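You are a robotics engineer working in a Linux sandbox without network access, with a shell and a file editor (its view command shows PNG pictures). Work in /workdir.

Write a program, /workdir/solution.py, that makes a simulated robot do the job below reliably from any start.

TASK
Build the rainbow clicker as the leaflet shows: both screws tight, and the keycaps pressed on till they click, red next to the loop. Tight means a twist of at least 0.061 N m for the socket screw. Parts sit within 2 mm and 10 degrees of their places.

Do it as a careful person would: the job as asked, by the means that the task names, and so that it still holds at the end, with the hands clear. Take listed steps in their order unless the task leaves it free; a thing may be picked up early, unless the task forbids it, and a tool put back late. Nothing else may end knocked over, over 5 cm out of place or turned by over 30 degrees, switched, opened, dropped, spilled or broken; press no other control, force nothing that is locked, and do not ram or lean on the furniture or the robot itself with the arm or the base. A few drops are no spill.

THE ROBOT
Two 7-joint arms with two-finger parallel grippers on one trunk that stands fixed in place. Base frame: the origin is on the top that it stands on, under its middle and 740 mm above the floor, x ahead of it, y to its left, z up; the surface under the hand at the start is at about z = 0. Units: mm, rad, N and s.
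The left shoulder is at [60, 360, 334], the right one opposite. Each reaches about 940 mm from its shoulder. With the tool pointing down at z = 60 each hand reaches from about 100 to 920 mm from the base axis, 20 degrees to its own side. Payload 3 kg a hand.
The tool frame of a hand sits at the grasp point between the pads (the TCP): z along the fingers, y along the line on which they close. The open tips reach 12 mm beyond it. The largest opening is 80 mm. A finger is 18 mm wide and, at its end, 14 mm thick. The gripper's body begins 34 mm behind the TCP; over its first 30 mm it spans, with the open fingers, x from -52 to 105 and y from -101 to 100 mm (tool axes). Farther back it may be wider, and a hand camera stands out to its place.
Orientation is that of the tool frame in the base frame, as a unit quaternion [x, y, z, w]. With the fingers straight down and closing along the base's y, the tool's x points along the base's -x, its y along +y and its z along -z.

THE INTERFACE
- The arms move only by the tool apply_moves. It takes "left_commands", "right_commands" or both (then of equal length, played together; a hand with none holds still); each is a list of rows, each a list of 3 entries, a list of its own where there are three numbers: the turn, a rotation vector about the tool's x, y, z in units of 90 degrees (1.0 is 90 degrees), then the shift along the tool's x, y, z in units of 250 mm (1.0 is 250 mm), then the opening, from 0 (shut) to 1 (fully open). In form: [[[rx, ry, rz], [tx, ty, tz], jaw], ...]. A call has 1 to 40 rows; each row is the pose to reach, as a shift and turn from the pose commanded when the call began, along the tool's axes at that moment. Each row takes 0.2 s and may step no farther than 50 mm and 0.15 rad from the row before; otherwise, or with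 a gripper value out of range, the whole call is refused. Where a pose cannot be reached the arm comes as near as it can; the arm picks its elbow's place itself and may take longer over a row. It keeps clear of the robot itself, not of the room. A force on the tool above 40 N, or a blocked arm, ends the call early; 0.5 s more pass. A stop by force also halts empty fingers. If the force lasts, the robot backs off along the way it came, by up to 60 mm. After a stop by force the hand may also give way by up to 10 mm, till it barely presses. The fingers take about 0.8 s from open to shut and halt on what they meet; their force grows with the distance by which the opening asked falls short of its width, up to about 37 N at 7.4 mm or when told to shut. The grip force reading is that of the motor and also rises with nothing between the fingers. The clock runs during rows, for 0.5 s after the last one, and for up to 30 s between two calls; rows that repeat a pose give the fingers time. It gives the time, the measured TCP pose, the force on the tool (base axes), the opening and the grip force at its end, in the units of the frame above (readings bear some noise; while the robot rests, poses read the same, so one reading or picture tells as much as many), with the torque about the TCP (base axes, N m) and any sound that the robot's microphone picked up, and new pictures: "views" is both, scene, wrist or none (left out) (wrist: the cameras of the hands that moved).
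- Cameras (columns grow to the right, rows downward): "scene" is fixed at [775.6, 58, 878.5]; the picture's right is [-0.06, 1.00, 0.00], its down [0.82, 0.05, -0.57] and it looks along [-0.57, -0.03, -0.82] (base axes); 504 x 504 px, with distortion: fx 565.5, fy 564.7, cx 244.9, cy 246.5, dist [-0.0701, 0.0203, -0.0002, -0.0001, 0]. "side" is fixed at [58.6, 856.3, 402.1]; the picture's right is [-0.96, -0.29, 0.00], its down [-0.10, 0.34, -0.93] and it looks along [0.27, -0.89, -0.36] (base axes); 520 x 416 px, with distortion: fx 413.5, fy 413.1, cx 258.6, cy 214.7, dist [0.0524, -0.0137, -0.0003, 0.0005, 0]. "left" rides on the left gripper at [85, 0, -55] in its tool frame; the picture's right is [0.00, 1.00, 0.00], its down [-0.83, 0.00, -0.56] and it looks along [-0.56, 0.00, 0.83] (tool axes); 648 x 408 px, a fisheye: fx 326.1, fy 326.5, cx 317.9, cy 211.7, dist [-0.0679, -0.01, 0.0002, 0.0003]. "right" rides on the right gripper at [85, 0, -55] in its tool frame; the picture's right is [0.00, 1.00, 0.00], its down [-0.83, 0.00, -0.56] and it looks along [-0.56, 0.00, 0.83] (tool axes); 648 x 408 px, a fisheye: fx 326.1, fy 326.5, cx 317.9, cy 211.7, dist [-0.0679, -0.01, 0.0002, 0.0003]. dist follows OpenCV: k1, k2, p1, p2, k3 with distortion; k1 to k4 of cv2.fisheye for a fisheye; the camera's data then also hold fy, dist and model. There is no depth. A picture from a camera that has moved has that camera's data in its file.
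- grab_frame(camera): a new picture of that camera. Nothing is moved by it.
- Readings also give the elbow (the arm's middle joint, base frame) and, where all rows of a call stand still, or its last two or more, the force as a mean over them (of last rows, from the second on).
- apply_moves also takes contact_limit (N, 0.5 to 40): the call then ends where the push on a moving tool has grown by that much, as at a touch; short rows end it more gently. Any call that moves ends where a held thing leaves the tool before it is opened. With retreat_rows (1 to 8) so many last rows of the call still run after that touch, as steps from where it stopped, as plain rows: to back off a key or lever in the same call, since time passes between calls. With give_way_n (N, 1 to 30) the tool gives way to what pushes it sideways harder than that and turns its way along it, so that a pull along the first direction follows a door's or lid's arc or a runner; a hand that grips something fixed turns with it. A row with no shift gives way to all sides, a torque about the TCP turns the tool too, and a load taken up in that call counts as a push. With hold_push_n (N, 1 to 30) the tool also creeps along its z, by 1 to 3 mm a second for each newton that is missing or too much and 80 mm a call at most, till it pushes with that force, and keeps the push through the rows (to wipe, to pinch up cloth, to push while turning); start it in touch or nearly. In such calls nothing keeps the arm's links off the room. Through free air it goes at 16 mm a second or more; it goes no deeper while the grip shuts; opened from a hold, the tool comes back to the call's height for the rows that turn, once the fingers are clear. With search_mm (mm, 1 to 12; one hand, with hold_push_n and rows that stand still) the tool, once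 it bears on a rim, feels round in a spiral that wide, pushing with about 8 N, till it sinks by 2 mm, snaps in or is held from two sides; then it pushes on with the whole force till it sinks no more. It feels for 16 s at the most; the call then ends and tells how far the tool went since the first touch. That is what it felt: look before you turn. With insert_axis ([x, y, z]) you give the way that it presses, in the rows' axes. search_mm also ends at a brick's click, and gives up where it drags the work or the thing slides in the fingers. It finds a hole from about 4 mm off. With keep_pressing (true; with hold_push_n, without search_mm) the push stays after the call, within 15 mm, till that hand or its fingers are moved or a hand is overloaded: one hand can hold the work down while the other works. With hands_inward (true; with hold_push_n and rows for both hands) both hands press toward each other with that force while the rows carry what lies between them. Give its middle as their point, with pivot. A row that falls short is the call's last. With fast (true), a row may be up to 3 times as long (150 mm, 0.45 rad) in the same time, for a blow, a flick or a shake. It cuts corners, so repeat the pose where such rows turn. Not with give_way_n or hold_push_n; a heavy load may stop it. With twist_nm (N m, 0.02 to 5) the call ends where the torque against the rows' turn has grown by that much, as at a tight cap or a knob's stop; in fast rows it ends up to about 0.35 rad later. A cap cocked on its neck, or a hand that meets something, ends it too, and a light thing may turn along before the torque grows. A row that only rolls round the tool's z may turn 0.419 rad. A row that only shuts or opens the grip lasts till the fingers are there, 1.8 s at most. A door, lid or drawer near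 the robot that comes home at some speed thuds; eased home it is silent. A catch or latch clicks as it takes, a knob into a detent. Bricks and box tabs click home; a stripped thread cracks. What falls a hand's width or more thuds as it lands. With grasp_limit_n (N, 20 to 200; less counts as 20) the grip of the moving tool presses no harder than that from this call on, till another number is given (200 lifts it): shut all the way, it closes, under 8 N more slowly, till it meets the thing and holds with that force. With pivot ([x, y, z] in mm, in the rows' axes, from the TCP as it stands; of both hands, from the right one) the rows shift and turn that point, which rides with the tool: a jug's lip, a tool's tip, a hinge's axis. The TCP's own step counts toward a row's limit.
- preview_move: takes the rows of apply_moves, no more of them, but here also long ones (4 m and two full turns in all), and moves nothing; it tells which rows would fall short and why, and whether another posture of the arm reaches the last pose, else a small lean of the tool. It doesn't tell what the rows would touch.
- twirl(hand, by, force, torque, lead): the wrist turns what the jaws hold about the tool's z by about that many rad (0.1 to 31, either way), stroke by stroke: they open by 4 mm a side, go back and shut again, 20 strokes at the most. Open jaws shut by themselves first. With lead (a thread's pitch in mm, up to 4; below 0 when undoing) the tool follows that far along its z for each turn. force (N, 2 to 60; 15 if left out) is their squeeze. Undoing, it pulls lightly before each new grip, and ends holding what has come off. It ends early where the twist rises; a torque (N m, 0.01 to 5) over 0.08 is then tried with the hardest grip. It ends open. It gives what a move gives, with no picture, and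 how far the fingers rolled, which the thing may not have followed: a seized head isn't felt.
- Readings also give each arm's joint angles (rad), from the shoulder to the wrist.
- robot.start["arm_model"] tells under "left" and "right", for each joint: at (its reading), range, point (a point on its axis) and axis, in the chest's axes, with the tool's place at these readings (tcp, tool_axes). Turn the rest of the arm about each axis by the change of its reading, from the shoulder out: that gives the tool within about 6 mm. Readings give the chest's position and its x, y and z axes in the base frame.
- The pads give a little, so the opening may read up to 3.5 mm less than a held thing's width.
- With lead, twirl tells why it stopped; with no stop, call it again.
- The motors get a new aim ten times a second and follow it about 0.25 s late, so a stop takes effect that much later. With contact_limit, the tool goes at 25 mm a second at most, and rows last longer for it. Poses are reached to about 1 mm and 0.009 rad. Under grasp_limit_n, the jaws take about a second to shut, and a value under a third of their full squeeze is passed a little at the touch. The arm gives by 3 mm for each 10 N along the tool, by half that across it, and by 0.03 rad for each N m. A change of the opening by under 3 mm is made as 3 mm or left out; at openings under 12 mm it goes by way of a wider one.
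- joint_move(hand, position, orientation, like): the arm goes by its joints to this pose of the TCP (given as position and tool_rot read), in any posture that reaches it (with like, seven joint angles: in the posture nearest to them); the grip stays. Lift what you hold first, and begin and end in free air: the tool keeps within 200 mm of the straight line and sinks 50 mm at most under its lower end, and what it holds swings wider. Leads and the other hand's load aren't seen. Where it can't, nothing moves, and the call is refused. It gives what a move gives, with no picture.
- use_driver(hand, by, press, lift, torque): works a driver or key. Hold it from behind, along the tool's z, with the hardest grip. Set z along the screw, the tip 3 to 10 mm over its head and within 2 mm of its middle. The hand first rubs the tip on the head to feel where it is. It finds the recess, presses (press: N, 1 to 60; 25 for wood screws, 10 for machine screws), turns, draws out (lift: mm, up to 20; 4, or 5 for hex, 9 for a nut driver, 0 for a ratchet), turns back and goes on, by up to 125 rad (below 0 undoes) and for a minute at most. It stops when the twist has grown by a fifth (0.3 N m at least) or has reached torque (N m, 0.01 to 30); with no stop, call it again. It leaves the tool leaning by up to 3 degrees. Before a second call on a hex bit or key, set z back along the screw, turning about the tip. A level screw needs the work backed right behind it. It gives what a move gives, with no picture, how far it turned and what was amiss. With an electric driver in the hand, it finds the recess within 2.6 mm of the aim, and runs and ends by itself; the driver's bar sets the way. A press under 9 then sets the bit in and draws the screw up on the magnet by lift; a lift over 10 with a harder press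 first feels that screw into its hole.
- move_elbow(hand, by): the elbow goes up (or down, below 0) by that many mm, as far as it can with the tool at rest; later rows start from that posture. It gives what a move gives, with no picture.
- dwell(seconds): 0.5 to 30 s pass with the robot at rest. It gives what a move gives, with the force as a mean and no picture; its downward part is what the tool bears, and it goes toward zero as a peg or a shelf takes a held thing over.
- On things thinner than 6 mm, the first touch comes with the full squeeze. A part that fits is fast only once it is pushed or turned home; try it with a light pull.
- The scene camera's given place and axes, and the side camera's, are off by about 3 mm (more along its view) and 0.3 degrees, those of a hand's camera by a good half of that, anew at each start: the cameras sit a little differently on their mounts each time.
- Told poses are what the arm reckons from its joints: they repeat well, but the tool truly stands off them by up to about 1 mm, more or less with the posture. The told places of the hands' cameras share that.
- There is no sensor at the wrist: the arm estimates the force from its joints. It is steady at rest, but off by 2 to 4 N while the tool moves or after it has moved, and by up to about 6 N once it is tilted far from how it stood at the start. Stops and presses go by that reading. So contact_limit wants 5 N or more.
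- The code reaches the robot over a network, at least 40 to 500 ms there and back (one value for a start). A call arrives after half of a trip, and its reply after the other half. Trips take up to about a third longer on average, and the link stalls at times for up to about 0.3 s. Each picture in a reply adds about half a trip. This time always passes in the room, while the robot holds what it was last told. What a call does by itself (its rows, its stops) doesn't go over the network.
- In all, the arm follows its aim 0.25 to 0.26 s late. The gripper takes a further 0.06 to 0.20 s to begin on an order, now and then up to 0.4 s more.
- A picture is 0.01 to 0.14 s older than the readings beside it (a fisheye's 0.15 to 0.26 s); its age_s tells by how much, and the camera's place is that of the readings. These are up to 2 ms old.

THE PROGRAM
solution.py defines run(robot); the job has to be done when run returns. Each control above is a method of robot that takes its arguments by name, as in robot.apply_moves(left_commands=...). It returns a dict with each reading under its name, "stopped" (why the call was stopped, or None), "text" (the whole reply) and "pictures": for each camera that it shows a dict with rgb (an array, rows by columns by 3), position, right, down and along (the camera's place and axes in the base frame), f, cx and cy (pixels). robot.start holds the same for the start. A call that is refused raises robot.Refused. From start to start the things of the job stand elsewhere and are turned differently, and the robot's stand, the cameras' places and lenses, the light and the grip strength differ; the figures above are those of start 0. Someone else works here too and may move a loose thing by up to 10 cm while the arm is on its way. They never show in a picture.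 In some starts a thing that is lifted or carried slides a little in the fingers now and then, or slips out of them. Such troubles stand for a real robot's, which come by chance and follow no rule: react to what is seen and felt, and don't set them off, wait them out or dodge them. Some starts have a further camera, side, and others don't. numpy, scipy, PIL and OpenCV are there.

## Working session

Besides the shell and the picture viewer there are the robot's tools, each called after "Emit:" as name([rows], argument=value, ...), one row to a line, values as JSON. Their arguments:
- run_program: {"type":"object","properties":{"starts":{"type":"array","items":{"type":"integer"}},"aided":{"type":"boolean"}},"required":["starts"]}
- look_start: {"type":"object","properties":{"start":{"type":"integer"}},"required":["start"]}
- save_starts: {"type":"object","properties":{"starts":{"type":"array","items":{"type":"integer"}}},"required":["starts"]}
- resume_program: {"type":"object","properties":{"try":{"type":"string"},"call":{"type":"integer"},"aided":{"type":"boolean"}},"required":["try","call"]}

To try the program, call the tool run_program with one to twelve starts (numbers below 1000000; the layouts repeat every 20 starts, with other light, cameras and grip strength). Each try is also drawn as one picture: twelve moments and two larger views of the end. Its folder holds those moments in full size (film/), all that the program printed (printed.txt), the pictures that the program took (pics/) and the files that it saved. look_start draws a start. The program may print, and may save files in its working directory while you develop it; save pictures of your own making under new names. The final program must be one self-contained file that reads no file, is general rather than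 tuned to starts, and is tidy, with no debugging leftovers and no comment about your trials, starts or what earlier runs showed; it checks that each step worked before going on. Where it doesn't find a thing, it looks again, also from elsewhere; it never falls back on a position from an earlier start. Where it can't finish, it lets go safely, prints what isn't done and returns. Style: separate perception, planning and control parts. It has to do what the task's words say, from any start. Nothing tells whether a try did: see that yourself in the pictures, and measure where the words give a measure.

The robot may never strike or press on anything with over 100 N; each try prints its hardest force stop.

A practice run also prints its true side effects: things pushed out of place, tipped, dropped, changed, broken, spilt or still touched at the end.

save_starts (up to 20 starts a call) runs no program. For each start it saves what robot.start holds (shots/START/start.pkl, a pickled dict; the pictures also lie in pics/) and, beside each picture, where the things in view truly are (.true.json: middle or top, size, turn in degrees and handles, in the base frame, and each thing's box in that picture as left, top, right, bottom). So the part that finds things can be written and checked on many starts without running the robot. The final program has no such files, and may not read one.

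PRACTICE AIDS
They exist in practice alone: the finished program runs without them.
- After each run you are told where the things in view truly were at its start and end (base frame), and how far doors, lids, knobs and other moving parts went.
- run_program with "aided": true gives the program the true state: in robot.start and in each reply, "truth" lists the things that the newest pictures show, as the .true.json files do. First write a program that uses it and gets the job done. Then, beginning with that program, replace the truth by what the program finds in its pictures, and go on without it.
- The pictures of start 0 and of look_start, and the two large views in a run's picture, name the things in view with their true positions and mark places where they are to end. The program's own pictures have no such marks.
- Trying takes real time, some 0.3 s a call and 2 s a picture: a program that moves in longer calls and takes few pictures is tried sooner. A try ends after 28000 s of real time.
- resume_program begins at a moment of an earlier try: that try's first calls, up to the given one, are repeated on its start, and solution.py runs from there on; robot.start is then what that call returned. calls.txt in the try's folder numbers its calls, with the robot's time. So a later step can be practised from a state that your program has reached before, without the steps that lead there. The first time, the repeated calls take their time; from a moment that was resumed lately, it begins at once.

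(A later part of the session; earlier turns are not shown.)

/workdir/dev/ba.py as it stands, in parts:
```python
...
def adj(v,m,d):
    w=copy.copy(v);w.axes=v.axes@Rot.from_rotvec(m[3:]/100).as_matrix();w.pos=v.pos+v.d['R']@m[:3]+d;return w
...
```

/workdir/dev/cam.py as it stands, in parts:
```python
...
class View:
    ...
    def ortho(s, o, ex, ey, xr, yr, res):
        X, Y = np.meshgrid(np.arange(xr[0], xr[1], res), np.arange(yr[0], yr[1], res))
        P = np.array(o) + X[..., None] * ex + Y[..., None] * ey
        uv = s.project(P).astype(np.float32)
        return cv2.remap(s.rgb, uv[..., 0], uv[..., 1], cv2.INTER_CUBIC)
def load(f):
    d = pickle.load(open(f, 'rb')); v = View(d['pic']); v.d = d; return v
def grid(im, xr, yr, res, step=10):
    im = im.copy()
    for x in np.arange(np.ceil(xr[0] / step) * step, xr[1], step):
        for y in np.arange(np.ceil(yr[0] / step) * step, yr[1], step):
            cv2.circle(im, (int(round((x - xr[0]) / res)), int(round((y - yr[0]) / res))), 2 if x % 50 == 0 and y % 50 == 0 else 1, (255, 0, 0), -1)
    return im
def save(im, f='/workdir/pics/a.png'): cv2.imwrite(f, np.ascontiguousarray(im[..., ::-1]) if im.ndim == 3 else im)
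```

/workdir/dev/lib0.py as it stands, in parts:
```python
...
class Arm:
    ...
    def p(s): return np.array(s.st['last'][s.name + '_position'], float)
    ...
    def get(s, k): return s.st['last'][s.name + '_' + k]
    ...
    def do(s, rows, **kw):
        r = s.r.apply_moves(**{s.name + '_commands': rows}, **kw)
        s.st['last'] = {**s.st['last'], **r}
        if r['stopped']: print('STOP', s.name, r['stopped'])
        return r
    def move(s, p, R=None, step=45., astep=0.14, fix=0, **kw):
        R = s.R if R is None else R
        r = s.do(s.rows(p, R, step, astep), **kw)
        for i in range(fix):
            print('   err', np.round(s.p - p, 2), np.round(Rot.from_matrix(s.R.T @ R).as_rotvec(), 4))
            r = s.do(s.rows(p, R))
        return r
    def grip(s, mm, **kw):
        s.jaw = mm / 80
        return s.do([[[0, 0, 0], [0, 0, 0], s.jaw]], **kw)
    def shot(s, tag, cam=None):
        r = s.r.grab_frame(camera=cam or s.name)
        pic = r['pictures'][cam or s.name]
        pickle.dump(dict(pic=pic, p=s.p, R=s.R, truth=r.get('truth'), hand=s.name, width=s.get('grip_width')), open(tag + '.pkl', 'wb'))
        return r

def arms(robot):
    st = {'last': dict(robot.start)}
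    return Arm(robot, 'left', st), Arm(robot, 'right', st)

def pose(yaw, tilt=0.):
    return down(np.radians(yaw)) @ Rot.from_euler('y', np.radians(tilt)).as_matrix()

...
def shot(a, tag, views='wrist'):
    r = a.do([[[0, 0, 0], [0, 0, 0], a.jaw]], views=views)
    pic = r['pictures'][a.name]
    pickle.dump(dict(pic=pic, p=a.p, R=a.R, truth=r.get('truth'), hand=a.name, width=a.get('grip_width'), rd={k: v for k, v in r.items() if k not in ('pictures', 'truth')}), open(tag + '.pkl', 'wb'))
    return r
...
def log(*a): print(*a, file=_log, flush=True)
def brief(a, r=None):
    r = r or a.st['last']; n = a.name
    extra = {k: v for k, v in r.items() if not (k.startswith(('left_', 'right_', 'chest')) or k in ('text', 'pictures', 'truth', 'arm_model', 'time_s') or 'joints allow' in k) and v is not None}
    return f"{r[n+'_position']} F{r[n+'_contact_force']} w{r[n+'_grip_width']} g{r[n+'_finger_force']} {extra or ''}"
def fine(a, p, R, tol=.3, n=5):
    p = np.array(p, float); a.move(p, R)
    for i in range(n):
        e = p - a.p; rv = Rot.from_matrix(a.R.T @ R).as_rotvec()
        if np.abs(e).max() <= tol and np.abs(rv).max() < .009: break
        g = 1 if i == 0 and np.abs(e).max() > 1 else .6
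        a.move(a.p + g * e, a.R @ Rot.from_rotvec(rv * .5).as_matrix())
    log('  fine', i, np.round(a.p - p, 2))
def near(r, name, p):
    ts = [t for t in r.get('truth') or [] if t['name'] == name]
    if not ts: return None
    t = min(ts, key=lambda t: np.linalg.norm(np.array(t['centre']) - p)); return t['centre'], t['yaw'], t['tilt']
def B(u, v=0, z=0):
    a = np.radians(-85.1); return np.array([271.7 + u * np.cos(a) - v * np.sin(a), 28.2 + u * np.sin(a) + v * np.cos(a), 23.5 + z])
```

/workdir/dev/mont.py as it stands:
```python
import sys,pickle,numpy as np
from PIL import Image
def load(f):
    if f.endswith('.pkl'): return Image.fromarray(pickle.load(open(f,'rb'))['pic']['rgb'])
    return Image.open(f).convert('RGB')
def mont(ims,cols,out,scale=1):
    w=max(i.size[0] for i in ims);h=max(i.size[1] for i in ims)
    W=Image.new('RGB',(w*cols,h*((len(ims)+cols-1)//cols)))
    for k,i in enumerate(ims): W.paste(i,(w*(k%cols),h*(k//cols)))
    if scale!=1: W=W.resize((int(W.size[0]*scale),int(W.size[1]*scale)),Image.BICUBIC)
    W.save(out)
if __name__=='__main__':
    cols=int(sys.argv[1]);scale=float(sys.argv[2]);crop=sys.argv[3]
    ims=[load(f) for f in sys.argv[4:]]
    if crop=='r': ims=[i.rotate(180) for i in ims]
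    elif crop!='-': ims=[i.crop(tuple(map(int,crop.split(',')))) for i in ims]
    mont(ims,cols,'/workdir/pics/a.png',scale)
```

```bash
cd /workdir; d=$(ls -d runs/* | tail -1); echo $d; grep -v "'key" $d/log.txt; python3 dev/mont.py 3 1.5 168,138,468,408 $d/p?.pkl
```

```text
runs/007_start0
pull before press
    [265.9, 93.2, 38.6] F[-0.7, -1.2, -0.7] w12.8 g37.1 
    [265.8, 93.6, 39.3] F[-0.1, -0.3, -2.1] w12.8 g37.1 
    [265.9, 93.6, 40.6] F[-0.7, -1.1, -1.2] w12.8 g37.0 
([267.0, 92.0, 31.0], -175.0, 0)
press in grip
    [265.9, 93.6, 40.5] F[-0.7, -1.1, -1.1] w12.8 g36.5 
    [266.0, 93.4, 39.1] F[0.2, -0.9, -0.1] w12.8 g37.1 
    [265.7, 93.4, 37.9] F[-0.3, -0.9, -0.4] w12.8 g37.1 
    [265.6, 93.5, 37.6] F[-0.9, 0.2, 2.7] w12.8 g37.4 
    [265.7, 93.4, 37.5] F[-0.4, 1.0, 6.4] w12.8 g37.4 
    [265.7, 93.4, 37.5] F[-1.1, 2.7, 13.3] w12.8 g37.2 
    [265.7, 93.4, 37.5] F[-1.8, 2.2, 15.4] w12.8 g37.0 
    [265.8, 93.4, 37.4] F[-1.9, 2.7, 20.5] w12.8 g36.8 
    [265.9, 93.4, 37.4] F[-2.0, 3.4, 20.4] w12.8 g37.3 
    [266.0, 93.4, 37.4] F[-2.8, 3.5, 24.6] w12.8 g36.9 
    [266.3, 93.2, 37.0] F[-3.4, 3.6, 27.1] w12.8 g36.8 
([267.0, 92.0, 28.0], -175.0, 0)
pull
    [266.0, 93.5, 36.4] F[-0.1, -1.8, -0.2] w14.5 g36.9 {'stops so far': '1, the hardest at 65 N'}
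    [266.1, 93.6, 37.3] F[0.2, -1.3, -0.8] w14.5 g37.2 {'stops so far': '1, the hardest at 65 N'}
    [266.1, 93.6, 38.4] F[0.7, -2.0, -0.4] w14.5 g36.7 {'stops so far': '1, the hardest at 65 N'}
([267.0, 92.0, 31.0], -175.0, 1) ([272.0, 35.0, 16.0], -85.0, 0)
    [266.3, 92.6, 49.3] F[0.2, 0.3, 0.0] w0.0 g26.1 {'stops so far': '1, the hardest at 65 N'}
    [266.1, 92.4, 49.2] F[-1.8, -0.2, 3.8] w0.0 g26.5 {'stops so far': '1, the hardest at 65 N'}
    [266.1, 92.4, 49.0] F[-2.2, 1.5, 8.8] w0.0 g25.8 {'stops so far': '1, the hardest at 65 N'}
    [266.2, 92.4, 48.9] F[-3.0, 2.2, 13.3] w0.0 g26.1 {'stops so far': '1, the hardest at 65 N'}
    [266.2, 92.4, 48.9] F[-4.0, -0.2, 16.9] w0.0 g25.8 {'stops so far': '1, the hardest at 65 N'}
    [266.2, 92.4, 48.8] F[-4.4, 3.3, 22.2] w0.0 g26.1 {'stops so far': '1, the hardest at 65 N'}
    [266.0, 92.3, 49.0] F[-5.1, 1.2, 25.8] w0.0 g25.7 {'stops so far': '1, the hardest at 65 N'}
    [266.0, 92.3, 49.0] F[-4.9, 1.1, 25.5] w0.0 g25.8 {'stops so far': '1, the hardest at 65 N'}
    [266.0, 92.3, 49.0] F[-5.4, 1.8, 29.8] w0.0 g26.2 {'stops so far': '1, the hardest at 65 N'}
plate
  fine 4 [ 0.2 -0.7 -0.8]
[361.5, 35.1, 28.7] F[-0.3, -0.7, -0.2] w37.2 g36.7 {'stops so far': '1, the hardest at 65 N'}
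([363.0, 37.0, 61.0], -85.0, 0)
  fine 4 [ 0.2 -0.5  0.9]
([272.0, 28.0, 39.0], -85.0, 0)
    [271.6, 27.6, 45.9] F[-0.8, -0.7, -0.6] w37.2 g36.1 {'stops so far': '1, the hardest at 65 N'}
    [271.4, 27.9, 43.9] F[0.5, 0.1, -1.6] w37.2 g37.2 {'stops so far': '1, the hardest at 65 N'}
    [271.5, 27.8, 41.9] F[-0.4, -0.3, 0.0] w37.2 g37.1 {'stops so far': '1, the hardest at 65 N'}
    [271.6, 27.9, 39.7] F[-1.1, -0.2, 2.0] w37.2 g37.0 {'stops so far': '1, the hardest at 65 N'}
    [271.7, 27.6, 37.7] F[-0.6, -2.3, 0.7] w37.2 g37.1 {'stops so far': '1, the hardest at 65 N'}
    [271.9, 27.7, 36.9] F[-1.4, -2.3, 5.2] w37.2 g37.0 {'stops so far': '1, the hardest at 65 N'}
    [271.9, 27.6, 36.9] F[-2.4, -1.4, 12.1] w37.2 g36.8 {'stops so far': '1, the hardest at 65 N'}
    [272.0, 27.4, 36.8] F[-3.5, 0.8, 18.9] w37.2 g36.4 {'stops so far': '1, the hardest at 65 N'}
([273.0, 28.0, 28.0], -85.0, 0)
{'name': 'top plate', 'centre': [273.0, 28.0, 28.0], 'size': [208.0, 38.0, 6.0], 'yaw': -85.0, 'tilt': 0, 'foot_top_z': [25.0, 31.0]}
{'name': 'socket screw', 'centre': [378.0, 210.0, 11.0], 'size': [8.0, 8.0, 17.0], 'yaw': -95.0, 'tilt': 80, 'foot_top_z': [4.0, 17.0]}
{'name': 'socket screw', 'centre': [403.0, 139.0, 11.0], 'size': [8.0, 8.0, 17.0], 'yaw': -94.0, 'tilt': 80, 'foot_top_z': [4.0, 17.0]}
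{'name': 'clicker case', 'centre': [272.0, 35.0, 16.0], 'size': [223.0, 38.0, 17.0], 'yaw': -85.0, 'tilt': 0, 'foot_top_z': [8.0, 25.0]}
```

View /workdir/pics/a.png

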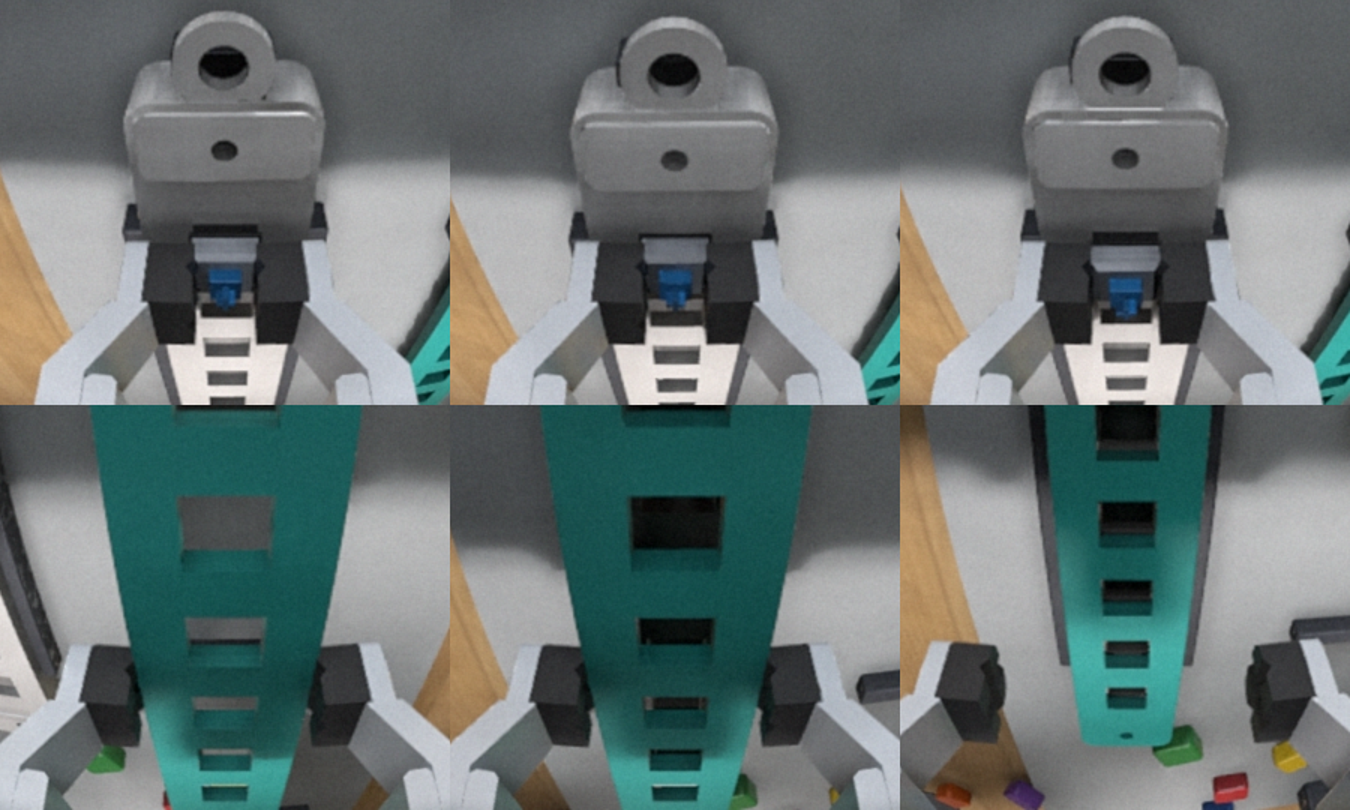

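```bash
cd /workdir; tail -1 runs/007_start0/calls.txt; cat > dev/t1.py <<'E'
import sys; sys.path.insert(0,'dev')
from cam import *
from ba import adj
ML=np.array([-0.75,0.6,-1.2,-0.07,-0.08,0.17]);MR=np.array([2.03,-1.85,1.33,.11,.06,-.32])
def ld(f):
    v=load(f'runs/{f}.pkl'); return adj(v,ML if v.d['hand']=='left' else MR,0)
a=np.radians(-85.1); ex=np.array([np.cos(a),np.sin(a),0]); ey=np.array([-np.sin(a),np.cos(a),0])
if __name__=='__main__':
  ims=[]
  for f,z in [('003_start0/over',7.5)]:
    ims.append(grid(ld(f).ortho([271.7,28.2,z],ex,-ey,(-300,300),(-220,120),0.5),(-300,300),(-220,120),0.5))
  X,Y=np.eye(3)[:2]
  row=[grid(ld(f).ortho(p,-Y,-X,(-15,15),(-15,15),.1),(-15,15),(-15,15),.1,5) for f,p in [('003_start0/screw',[378,210,11]),('005_start0/cal01',[403,140,11]),('005_start0/cal12',[403,140,11]),('005_start0/cal04',[403,140,11])]]
  save(np.vstack([ims[0],np.hstack(row)]))
E
python3 dev/t1.py
```

```text
156 186.8 s apply_moves
```

View /workdir/pics/a.png

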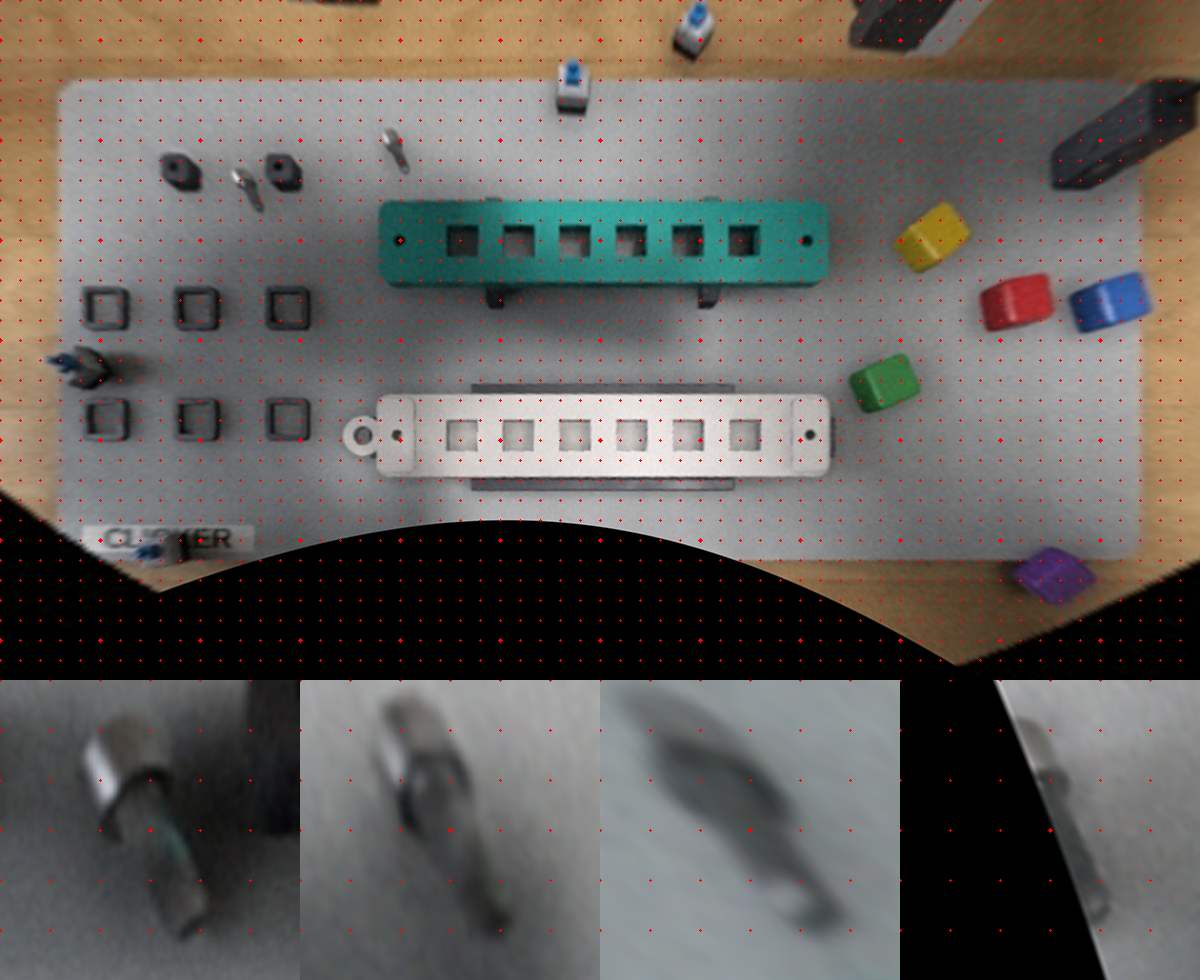

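```bash
cd /workdir; cat >> dev/lib0.py <<'E'
def push(A, n, step=1., lim=30):
    for i in range(n):
        r=A.do([[[0,0,0],list(A.R.T@[0,0,-step/250]),A.jaw]]*2); log('   ',brief(A,r))
        if abs(r[A.name+'_contact_force'][2])>lim: break
def unit(a): return np.array([np.cos(np.radians(a)),np.sin(np.radians(a)),0])
Z=np.array([0,0,1.])
E
sed -i "s/or 'joints allow' in k)/or 'joints allow' in k or 'stops so' in k or 'stopped in' in k)/" dev/lib0.py
cat dev/lib0.py > solution.py; cat >> solution.py <<'E'

def run(robot):
    L, R = arms(robot); L.jaw=56/80
    c=np.array([402.5,139.3,0]); d=unit(198)
    L.move([350,100,100],pose(-30)); L.move(c-60*d+45*Z,pose(18)); L.shot('q0')
    L.grip(22); L.move(c-4*d+45*Z,pose(18)); fine(L,c-4*d+20.6*Z,pose(18),.4); L.shot('q1')
    r=L.grip(0); log(brief(L,r))
    L.move(c+50*Z,pose(18)); r=L.shot('q2'); log(brief(L,r),near(r,'socket screw',L.p))
    L.move(B(-95,55,25),pose(5)); fine(L,B(-95,55,-2.7),pose(5),.4); L.grip(22); r=L.shot('q3'); log(brief(L,r),near(r,'socket screw',L.p))
    L.move(B(-95,55,25),pose(5)); R1=pose(5,42); L.move(B(-95,75,25),R1); r=L.shot('q4'); t=near(r,'socket screw',L.p);log(t)
    d=unit(185); head=B(-95,55)-2*d; head[2]=11.7
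    o=np.array([-6.1,0,9.9])
    L.move(head-R1@o+10*Z,R1); fine(L,head-R1@o,R1,.4); r=L.shot('q5');log(brief(L,r))
    r=L.grip(0); log(brief(L,r))
    L.move(L.p+50*Z,R1); r=L.shot('q6'); log(brief(L,r),near(r,'socket screw',L.p),L.get('joint angles'))
    L.move(L.p+70*Z,R1)
    R2=pose(185,-38)
    log(L.st['last']["left joints allow a turn about the tool's z of"])
    L.move(L.p,R1@Rot.from_euler('z',np.pi/2).as_matrix()); L.move(L.p,R2)
    r=L.shot('q7'); log(brief(L,r),near(r,'socket screw',L.p),L.get('joint angles'))
    fine(L,B(-94,0.7,7.5+14.5+6)-R2@o,R2); r=L.shot('q8'); log(brief(L,r),near(r,'socket screw',L.p),B(-94,.7))
E
```

```text
(no output)
```

Emit:
resume_program(try="007_start0", call=156, aided=true)

```text
start 0: the program ran to its end; ended at 235 s after 38 calls; force stops 1, the hardest at 65 N; side effects: clicker screw2 is still touched; picture: runs/008_start0/film.png
truly, at the start (base frame, mm): key switch middle [167.0, 190.0, 7.0], turned 40.0 degrees; key switch middle [200.0, 234.0, 17.0], turned 102.0 degrees; key switch middle [284.0, 280.0, 17.0], turned -49.0 degrees; key switch middle [480.0, 0.0, 9.0], turned -30.0 degrees; key switch middle [438.0, 57.0, 17.0], turned -90.0 degrees; key switch middle [205.0, 395.0, 9.0], turned 9.0 degrees; top plate middle [362.0, 36.0, 20.0], turned -85.0 degrees; keycap middle [354.0, -165.0, 14.0], turned -75.0 degrees; keycap middle [164.0, -239.0, 6.0], turned 135.0 degrees; keycap middle [382.0, -122.0, 14.0], turned 134.0 degrees; keycap middle [310.0, -105.0, 14.0], turned 29.0 degrees; keycap middle [358.0, -210.0, 14.0], turned -68.0 degrees; keycap middle [224.0, -198.0, 12.0], turned -34.0 degrees; socket screw middle [378.0, 210.0, 11.0], turned -95.0 degrees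; socket screw middle [403.0, 140.0, 11.0], turned -94.0 degrees; hex screwdriver middle [427.0, -194.0, 60.0], turned -85.0 degrees
truly, at the end (base frame, mm): key switch middle [167.0, 190.0, 7.0], turned 40.0 degrees; key switch middle [200.0, 233.0, 17.0], turned 102.0 degrees; key switch middle [284.0, 280.0, 17.0], turned -49.0 degrees; key switch middle [480.0, 0.0, 9.0], turned -30.0 degrees; key switch middle [267.0, 92.0, 28.0], turned -175.0 degrees; key switch middle [205.0, 395.0, 9.0], turned 9.0 degrees; top plate middle [273.0, 28.0, 28.0], turned -85.0 degrees; keycap middle [354.0, -166.0, 14.0], turned -75.0 degrees; keycap middle [164.0, -239.0, 6.0], turned 135.0 degrees; keycap middle [382.0, -122.0, 14.0], turned 134.0 degrees; keycap middle [310.0, -105.0, 14.0], turned 29.0 degrees; keycap middle [358.0, -211.0, 14.0], turned -68.0 degrees; keycap middle [224.0, -199.0, 11.0], turned -34.0 degrees; socket screw middle [378.0, 210.0, 11.0], turned -95.0 degrees; socket screw middle [265.0, 122.0, 44.0], turned 45.0 degrees; clicker case middle [272.0, 35.0, 16.0], turned -85.0 degrees
```

```bash
cd /workdir; d=$(ls -d runs/* | tail -1); echo $d; tail -1 $d/calls.txt; cat $d/log.txt; python3 dev/mont.py 3 1.7 168,138,468,408 $d/q?.pkl
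```

```text
runs/008_start0
194 235.0 s apply_moves
  fine 1 [-0.   -0.04  0.  ]
[406.3, 140.5, 20.6] F[-1.1, -0.8, -0.2] w6.8 g37.3 
[402.4, 139.7, 49.4] F[-1.7, -0.6, -0.4] w6.8 g37.2  ([400.0, 138.0, 40.0], -85.0, 79)
  fine 1 [-0.08 -0.05 -0.2 ]
[318.1, 127.4, 20.5] F[-1.8, -1.2, 1.1] w21.8 g0.0  ([315.0, 126.0, 11.0], -93.0, 80)
([315.0, 126.0, 11.0], -93.0, 80)
  fine 2 [ 0.24 -0.01  0.06]
[322.7, 127.9, 23.2] F[1.4, 0.8, 0.1] w21.8 g0.2 
[322.7, 127.9, 23.2] F[1.3, 0.7, 0.3] w7.0 g36.4 
[322.3, 127.7, 72.8] F[-0.1, -0.3, -1.0] w7.0 g37.1  ([314.0, 127.0, 61.0], -99.0, 80) [-0.236, 0.415, 0.737, 2.477, 0.152, 0.974, 0.506]
[5.061, -1.571]
[322.1, 127.7, 143.3] F[3.4, -1.4, -0.6] w7.0 g37.3  ([312.0, 127.0, 132.0], 45.0, 2) [-0.84, 0.387, 1.354, 2.531, 0.023, 1.068, -2.466]
  fine 4 [-0.73  0.23 -0.05]
[274.7, 123.1, 55.5] F[0.6, -2.5, 0.4] w7.0 g36.6  ([265.0, 122.0, 44.0], 45.0, 2) [264.36825093 121.91624969  23.5       ]
```

View /workdir/pics/a.png

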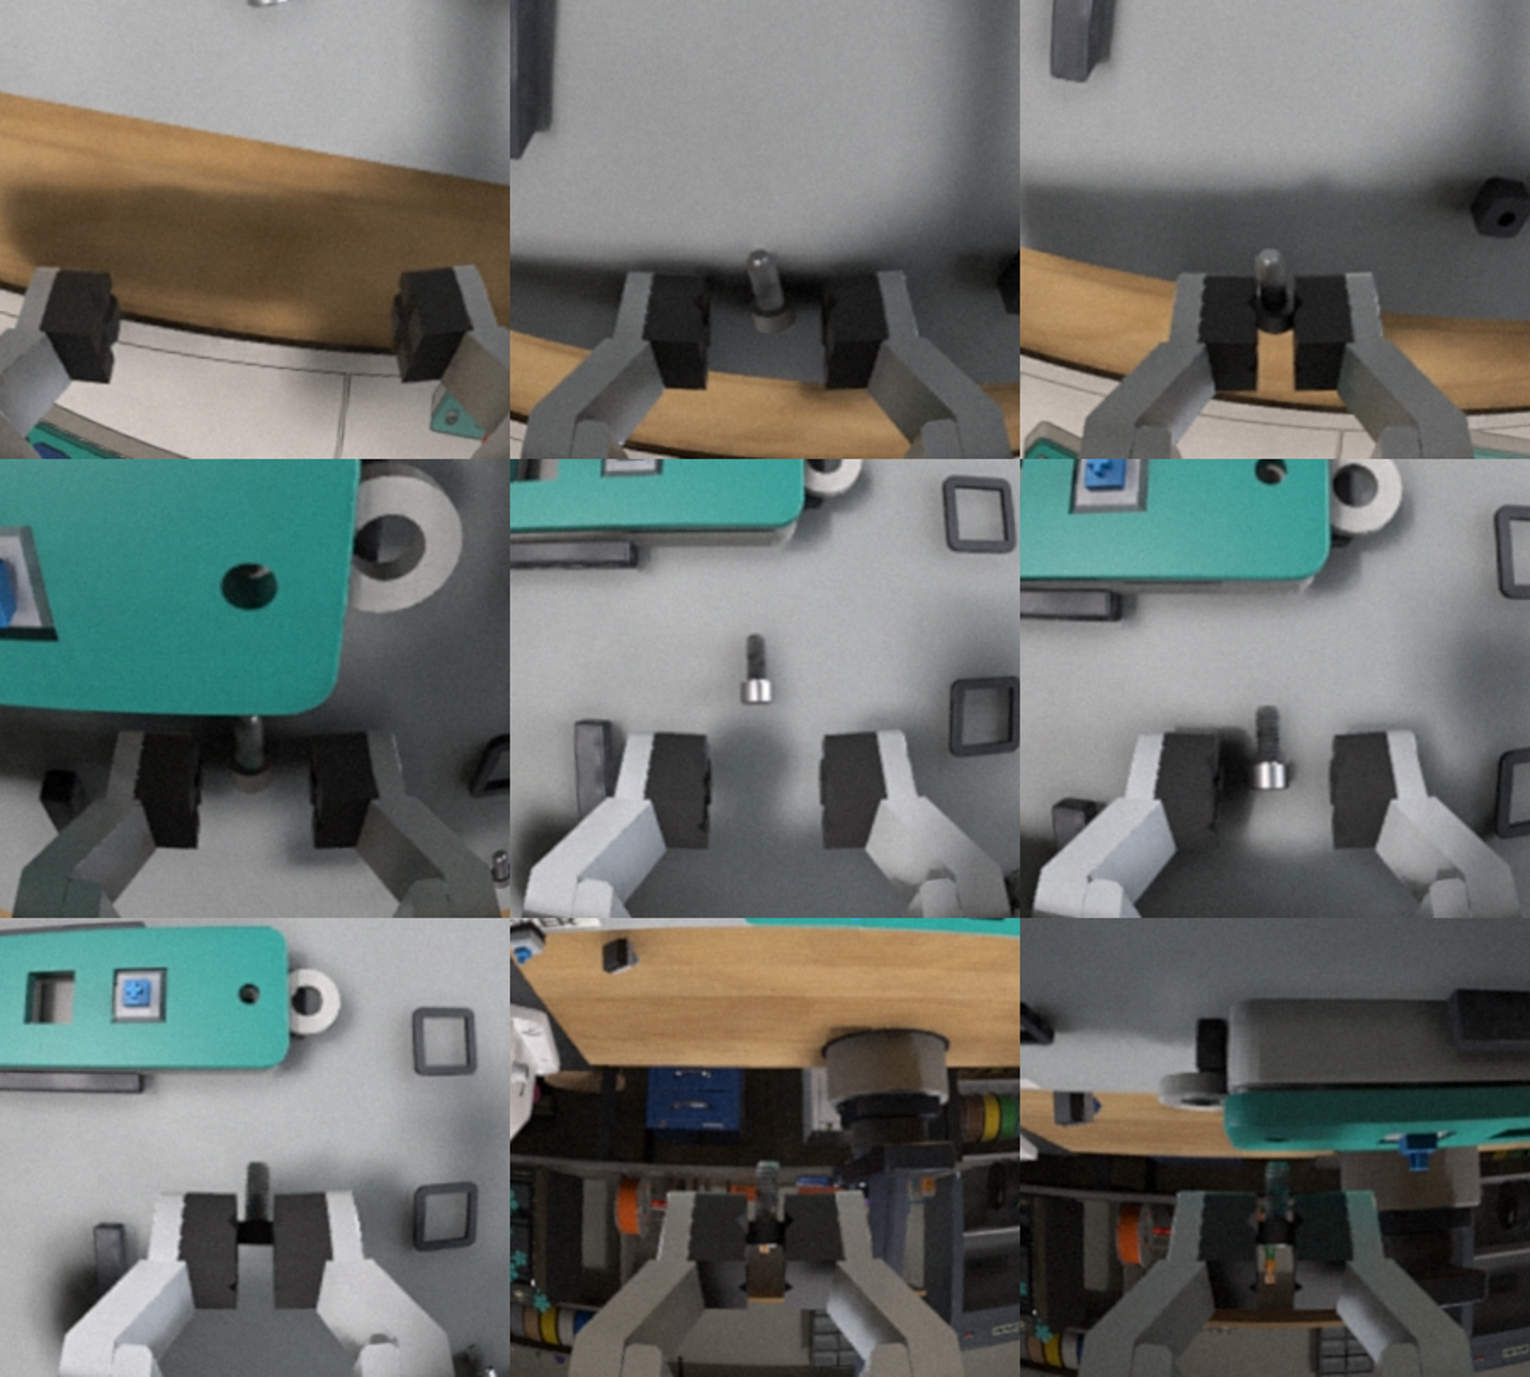

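```bash
cd /workdir; cat dev/lib0.py > solution.py; cat >> solution.py <<'E'

def run(robot):
    L, R = arms(robot); L.jaw=0
    push(L,7,1.5,5)
    r=L.shot('q0'); log(brief(L,r),near(r,'socket screw',L.p))
    r=L.grip(18); L.move(L.p+30*Z); r=L.shot('q1'); log(brief(L,r),near(r,'socket screw',L.p))
    L.move([330,150,160]);L.move(L.p,L.R@Rot.from_euler('z',-np.pi/2).as_matrix());L.move([380,330,260],pose(0))
    D=np.array([426.6,-194,0]); Rd=pose(35)
    R.move([400,-200,200],Rd); R.grip(45); R.move(D+150*Z,Rd); R.shot('q2')
    fine(R,D+93*Z,Rd,.4); r=R.grip(0); log(brief(R,r)); R.move(D+170*Z,Rd);r=R.shot('q3'); log(brief(R,r),near(r,'hex screwdriver',R.p))
    R.move(B(-94,0,150),Rd); fine(R,B(-94,0.3,1.5+17+85.5+6),Rd); r=R.shot('q4'); log(brief(R,r),near(r,'hex screwdriver',R.p),near(r,'socket screw',B(-94)))
    for i in range(2):
        r=robot.use_driver(hand='right',by=80,press=10,lift=5,torque=.1); R.st['last']={**R.st['last'],**r}; log(brief(R,r)); log([l for l in r['text'].split('\n') if not l.startswith(('left','right_','chest'))], r['right_tool_rot'])
        stop=r['stopped']
        r=R.shot('q%d'%(5+i)); log(brief(R,r),near(r,'hex screwdriver',R.p),near(r,'socket screw',B(-94)))
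        break
E
```

```text
(no output)
```

Emit:
resume_program(try="008_start0", call=194, aided=true)

```text
start 0: the program ran to its end; ended at 345 s after 37 calls; force stops 0; side effects: clicker driver is still touched; picture: runs/009_start0/film.png
truly, at the start (base frame, mm): key switch middle [167.0, 190.0, 7.0], turned 40.0 degrees; key switch middle [200.0, 234.0, 17.0], turned 102.0 degrees; key switch middle [284.0, 280.0, 17.0], turned -49.0 degrees; key switch middle [480.0, 0.0, 9.0], turned -30.0 degrees; key switch middle [438.0, 57.0, 17.0], turned -90.0 degrees; key switch middle [205.0, 395.0, 9.0], turned 9.0 degrees; top plate middle [362.0, 36.0, 20.0], turned -85.0 degrees; keycap middle [354.0, -165.0, 14.0], turned -75.0 degrees; keycap middle [164.0, -239.0, 6.0], turned 135.0 degrees; keycap middle [382.0, -122.0, 14.0], turned 134.0 degrees; keycap middle [310.0, -105.0, 14.0], turned 29.0 degrees; keycap middle [358.0, -210.0, 14.0], turned -68.0 degrees; keycap middle [224.0, -198.0, 12.0], turned -34.0 degrees; socket screw middle [378.0, 210.0, 11.0], turned -95.0 degrees; socket screw middle [403.0, 140.0, 11.0], turned -94.0 degrees; hex screwdriver middle [427.0, -194.0, 60.0], turned -85.0 degrees
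truly, at the end (base frame, mm): key switch middle [167.0, 190.0, 7.0], turned 40.0 degrees; key switch middle [200.0, 233.0, 17.0], turned 102.0 degrees; key switch middle [285.0, 280.0, 17.0], turned -49.0 degrees; key switch middle [480.0, 0.0, 9.0], turned -30.0 degrees; key switch middle [266.0, 92.0, 28.0], turned -175.0 degrees; key switch middle [205.0, 395.0, 9.0], turned 9.0 degrees; top plate middle [272.0, 27.0, 28.0], turned -85.0 degrees; keycap middle [354.0, -166.0, 14.0], turned -75.0 degrees; keycap middle [164.0, -239.0, 6.0], turned 135.0 degrees; keycap middle [382.0, -122.0, 14.0], turned 134.0 degrees; keycap middle [310.0, -105.0, 14.0], turned 29.0 degrees; keycap middle [358.0, -211.0, 14.0], turned -68.0 degrees; keycap middle [223.0, -199.0, 11.0], turned -34.0 degrees; socket screw middle [378.0, 210.0, 11.0], turned -95.0 degrees; socket screw middle [264.0, 121.0, 31.0], turned 71.0 degrees; hex screwdriver middle [264.0, 121.0, 95.0], turned -136.0 degrees
```

```bash
cd /workdir; d=$(ls -d runs/* | tail -1); echo $d; tail -4 $d/calls.txt; cat $d/log.txt; python3 dev/mont.py 3 1.5 168,108,468,408 $d/q?.pkl
```

```text
runs/009_start0
228 280.3 s apply_moves
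229 281.3 s apply_moves
230 343.7 s use_driver
231 344.7 s apply_moves
    [274.6, 123.2, 54.4] F[-0.7, -2.0, 0.6] w7.0 g37.0 
    [274.6, 123.0, 52.5] F[-1.3, -1.3, 0.4] w7.0 g37.1 
    [274.6, 123.3, 50.9] F[-0.6, -1.9, -0.2] w7.0 g37.2 
    [274.8, 123.3, 49.8] F[-2.1, -2.0, 0.8] w7.0 g36.7 
    [274.9, 123.4, 48.4] F[-0.6, -1.9, -0.2] w7.0 g36.6 
    [274.7, 123.5, 46.6] F[0.2, -1.1, 0.3] w7.0 g36.8 
    [274.9, 123.5, 46.2] F[0.9, 1.0, 6.9] w7.0 g37.1 
[274.9, 123.5, 46.2] F[0.2, -0.3, 1.5] w7.0 g36.6  ([265.0, 122.0, 35.0], 45.0, 2)
[274.4, 123.2, 75.1] F[-0.1, 0.4, -2.0] w18.0 g0.0  ([265.0, 121.0, 32.0], 49.0, 0)
  fine 4 [-0.2  0.2 -0.4]
[426.5, -193.8, 93.2] F[2.1, 0.3, 1.0] w23.5 g36.8 
[426.5, -194.2, 170.0] F[0.7, 1.1, 0.2] w23.5 g37.0  ([427.0, -194.0, 138.0], -85.0, 1)
  fine 4 [-0.07 -0.38  0.  ]
[264.0, 121.7, 133.6] F[0.7, 0.5, 0.2] w23.5 g37.4  ([264.0, 122.0, 101.0], -85.0, 0) ([265.0, 121.0, 32.0], 49.0, 0)
[264.4, 119.9, 127.0] F[0.8, 1.4, -1.4] w23.5 g37.1 {'turned': 12.462}
['time_s: 343.7', 'stops so far: 1, the hardest at 65 N', 'turned: 12.462'] [0.144, 0.99, -0.003, -0.001]
[264.4, 120.0, 126.9] F[0.8, 1.4, -1.5] w23.5 g37.2  ([264.0, 121.0, 95.0], -136.0, 0) ([264.0, 121.0, 31.0], 71.0, 0)
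```

View /workdir/pics/a.png

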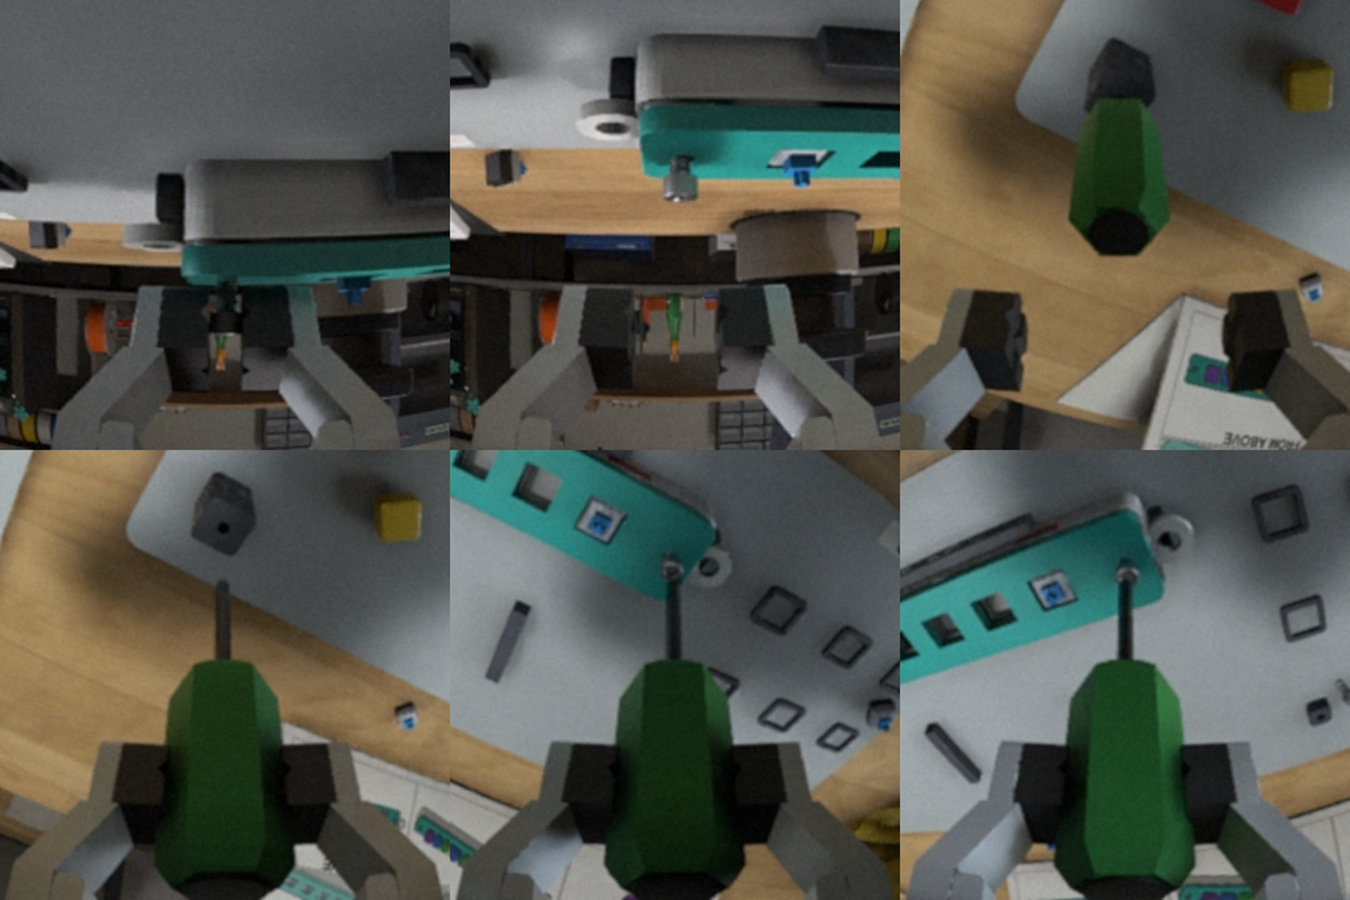

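```bash
cd /workdir; cat dev/lib0.py > solution.py; cat >> solution.py <<'E'

def run(robot):
    L, R = arms(robot); R.jaw=0; t0=time.time()
    D=np.array([426.6,-194,0]); Rd=pose(35)
    for i in range(4):
        R.move(R.p+6*Z); fine(R,B(-94,0,107-i),Rd,.5); log(R.get('joint angles'))
        r=robot.use_driver(hand='right',by=80,press=10,lift=5,torque=.12); R.st['last']={**R.st['last'],**r}; log(brief(R,r)); log([l for l in r['text'].split('\n') if not l.startswith(('left','right_','chest'))], r['right_tool_rot'],r['right_torque'],time.time()-t0)
        stop=r['stopped']
        r=R.shot('q%d'%(i)); log(brief(R,r),near(r,'hex screwdriver',R.p),near(r,'socket screw',B(-94)))
        if stop: break
    R.move(R.p+40*Z); R.move(D+170*Z,Rd); fine(R,D+140*Z,Rd); R.shot('q4'); r=R.move(D+92*Z,Rd,step=5,contact_limit=8); log(brief(R,r),time.time()-t0)
    if R.p[2]>97: return
    R.move(R.p+1*Z); R.grip(45); R.move(D+170*Z,Rd)
    C=np.array([354,-166,0]); Rc=pose(105)
    R.move([330,-130,170],Rc); R.grip(34); R.move(C+130*Z,Rc); R.shot('q5');Rc=pose(15)
    R.move(C+130*Z,Rc);R.move(C+60*Z,Rc,step=10,contact_limit=8);R.shot('q6')
    R.grip(28)
    fine(R,C+23*Z,Rc); r=R.grip(0);log(brief(R,r)); R.move(C+70*Z,Rc); r=R.shot('q7'); log(brief(R,r),near(r,'keycap',R.p))
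    R.move(B(-65,0,60),Rc);Rc=pose(94.9);R.move(B(-65,0,60),Rc); fine(R,B(-65,0,33),Rc); r=R.shot('q8'); log(brief(R,r),near(r,'keycap',R.p),near(r,'key switch',R.p))
    push(R,18,1,32)
    R.do([[[0,0,0],[0,0,-7/250],0]]);log(brief(R)); R.grip(32); R.move(R.p+20*Z); r=R.shot('q9'); log(brief(R,r),near(r,'keycap',R.p),time.time()-t0)
E
```

```text
(no output)
```

Emit:
resume_program(try="009_start0", call=231, aided=true)

```text
start 0: the program ran to its end; ended at 644 s after 75 calls; force stops 0; side effects: none; picture: runs/010_start0/film.png
truly, at the start (base frame, mm): key switch middle [167.0, 190.0, 7.0], turned 40.0 degrees; key switch middle [200.0, 234.0, 17.0], turned 102.0 degrees; key switch middle [284.0, 280.0, 17.0], turned -49.0 degrees; key switch middle [480.0, 0.0, 9.0], turned -30.0 degrees; key switch middle [438.0, 57.0, 17.0], turned -90.0 degrees; key switch middle [205.0, 395.0, 9.0], turned 9.0 degrees; top plate middle [362.0, 36.0, 20.0], turned -85.0 degrees; keycap middle [354.0, -165.0, 14.0], turned -75.0 degrees; keycap middle [164.0, -239.0, 6.0], turned 135.0 degrees; keycap middle [382.0, -122.0, 14.0], turned 134.0 degrees; keycap middle [310.0, -105.0, 14.0], turned 29.0 degrees; keycap middle [358.0, -210.0, 14.0], turned -68.0 degrees; keycap middle [224.0, -198.0, 12.0], turned -34.0 degrees; socket screw middle [378.0, 210.0, 11.0], turned -95.0 degrees; socket screw middle [403.0, 140.0, 11.0], turned -94.0 degrees; hex screwdriver middle [427.0, -194.0, 60.0], turned -85.0 degrees
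truly, at the end (base frame, mm): key switch middle [167.0, 190.0, 7.0], turned 40.0 degrees; key switch middle [200.0, 234.0, 17.0], turned 102.0 degrees; key switch middle [285.0, 280.0, 17.0], turned -49.0 degrees; key switch middle [480.0, 0.0, 9.0], turned -30.0 degrees; key switch middle [267.0, 94.0, 28.0], turned -175.0 degrees; key switch middle [205.0, 395.0, 9.0], turned 9.0 degrees; top plate middle [272.0, 28.0, 28.0], turned -85.0 degrees; keycap middle [267.0, 94.0, 41.0], turned 5.0 degrees; keycap middle [164.0, -239.0, 6.0], turned 135.0 degrees; keycap middle [382.0, -122.0, 14.0], turned 134.0 degrees; keycap middle [310.0, -105.0, 14.0], turned 29.0 degrees; keycap middle [358.0, -210.0, 14.0], turned -68.0 degrees; keycap middle [223.0, -198.0, 11.0], turned -33.0 degrees; socket screw middle [378.0, 210.0, 11.0], turned -95.0 degrees; socket screw middle [264.0, 123.0, 27.0], turned 39.0 degrees; clicker case middle [272.0, 37.0, 16.0], turned -85.0 degrees
```

```bash
cd /workdir; d=$(ls -d runs/* | tail -1); echo $d; tail -1 $d/calls.txt; cat $d/log.txt; python3 dev/mont.py 5 1.2 168,108,468,408 $d/q?.pkl
```

```text
runs/010_start0
306 644.1 s apply_moves
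  fine 0 [ 0.13  0.04 -0.2 ]
[0.808, 0.276, 0.349, 2.321, -0.161, 0.56, 0.677]
[263.8, 119.2, 126.1] F[0.3, 1.5, 0.5] w23.5 g37.5 {'turned': 2.793}
['time_s: 397.1', 'stops so far: 1, the hardest at 65 N', 'turned: 2.793'] [0.207, 0.978, 0.002, 0.0] [-0.21, 0.01, -0.09] 83.1111991405487
[263.8, 119.3, 126.1] F[-0.3, 0.2, 1.4] w23.5 g37.4  ([263.0, 120.0, 94.0], -144.0, 0) ([264.0, 121.0, 30.0], -116.0, 0)
  fine 1 [ 0.03 -0.16  0.  ]
[0.815, 0.278, 0.346, 2.318, -0.18, 0.567, 0.682]
[263.6, 121.1, 125.1] F[0.8, 1.3, 0.9] w23.5 g37.4 {'turned': 8.046}
['time_s: 464.5', 'stops so far: 1, the hardest at 65 N', 'turned: 8.046'] [0.226, 0.974, -0.005, 0.007] [-0.19, 0.08, -0.03] 188.47872042655945
[263.8, 120.8, 124.8] F[0.0, 0.5, 0.8] w23.5 g36.3  ([263.0, 121.0, 93.0], -146.0, 1) ([264.0, 121.0, 29.0], -60.0, 0)
  fine 1 [0.33 0.24 0.  ]
[0.822, 0.279, 0.337, 2.318, -0.173, 0.564, 0.681]
[264.8, 120.6, 124.7] F[0.7, -0.5, 0.1] w23.5 g36.8 {'turned': 13.125}
['time_s: 521.1', 'stops so far: 1, the hardest at 65 N', 'turned: 13.125'] [0.18, 0.984, -0.003, 0.004] [-0.04, 0.01, -0.06] 302.0957064628601
[264.7, 120.6, 124.5] F[2.1, -0.1, -0.2] w23.5 g37.3  ([264.0, 121.0, 93.0], -141.0, 0) ([264.0, 121.0, 28.0], 64.0, 0)
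  fine 1 [-0.37 -0.06  0.3 ]
[0.822, 0.281, 0.337, 2.32, -0.178, 0.562, 0.689]
[264.0, 121.8, 117.1] F[0.4, -0.2, 2.1] w23.5 g37.2 {'stopped': 'the twist has grown', 'turned': 3.526}
['time_s: 569.6', 'stops so far: 1, the hardest at 65 N', 'turned: 3.526', 'stopped: the twist has grown'] [-0.022, 1.0, -0.002, 0.009] [-0.01, -0.05, -0.03] 386.18492794036865
[263.9, 121.8, 117.1] F[0.4, 0.0, 1.6] w23.5 g36.7  ([264.0, 122.0, 85.0], -117.0, 1) ([264.0, 122.0, 27.0], 39.0, 0)
  fine 1 [ 0.1 -0.1 -0.1]
[426.5, -193.7, 91.9] F[2.4, 0.1, 1.9] w23.5 g36.8  399.9459159374237
  fine 4 [0.1 0.  0.1]
[354.0, -166.3, 22.6] F[-0.4, 0.3, 1.9] w21.2 g36.6 
[353.9, -166.1, 70.2] F[0.1, 0.5, -0.3] w21.2 g37.3  ([354.0, -165.0, 62.0], -75.0, 0)
  fine 4 [-0.45 -0.16  0.  ]
[265.7, 92.8, 56.5] F[0.1, -0.7, 1.2] w21.2 g36.7  ([266.0, 93.0, 48.0], 5.0, 1) ([267.0, 93.0, 28.0], -175.0, 0)
    [265.7, 92.8, 56.5] F[0.1, -0.7, 1.3] w21.2 g37.7 
    [266.1, 92.9, 55.0] F[0.9, -1.2, 0.9] w21.2 g37.4 
    [266.0, 92.8, 53.8] F[-0.5, 0.3, 0.7] w21.2 g37.3 
    [266.1, 92.8, 52.9] F[0.4, -0.3, 1.8] w21.2 g37.2 
    [265.9, 92.7, 51.6] F[-0.2, -0.6, 0.5] w21.2 g37.4 
    [266.2, 92.7, 50.7] F[0.4, -0.7, 2.0] w21.2 g37.1 
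    [266.1, 92.6, 50.0] F[1.3, 0.1, 2.5] w21.2 g37.3 
    [266.2, 92.9, 49.9] F[1.2, -1.1, 5.0] w21.2 g36.5 
    [266.3, 93.0, 49.8] F[0.9, -1.9, 7.4] w21.2 g36.9 
    [266.4, 93.3, 49.9] F[0.6, -2.7, 10.0] w21.2 g36.5 
    [266.6, 93.4, 49.9] F[0.1, -4.0, 12.7] w21.2 g36.4 
    [266.7, 93.5, 49.8] F[1.7, -4.7, 14.9] w21.2 g37.4 
    [266.7, 93.6, 49.8] F[1.3, -5.7, 17.5] w21.2 g37.1 
    [266.7, 93.7, 49.7] F[0.9, -6.7, 20.1] w21.2 g37.3 
    [266.8, 93.7, 49.6] F[0.6, -4.8, 21.8] w21.2 g36.7 
    [266.6, 93.4, 48.5] F[-0.3, -5.7, 22.5] w21.2 g36.8 {'heard': 'snap'}
    [266.7, 93.5, 48.5] F[-0.2, -8.6, 25.4] w21.2 g36.9 
    [266.8, 93.6, 48.5] F[0.0, -8.3, 25.3] w21.2 g37.5 
[266.7, 93.3, 48.6] F[2.1, -0.8, 9.1] w21.2 g36.8 {'turned': 3.526, 'heard': 'snap'}
[265.9, 93.1, 65.9] F[0.8, -0.1, 1.1] w32.2 g0.0  ([267.0, 94.0, 41.0], 5.0, 0) 472.2940835952759
```

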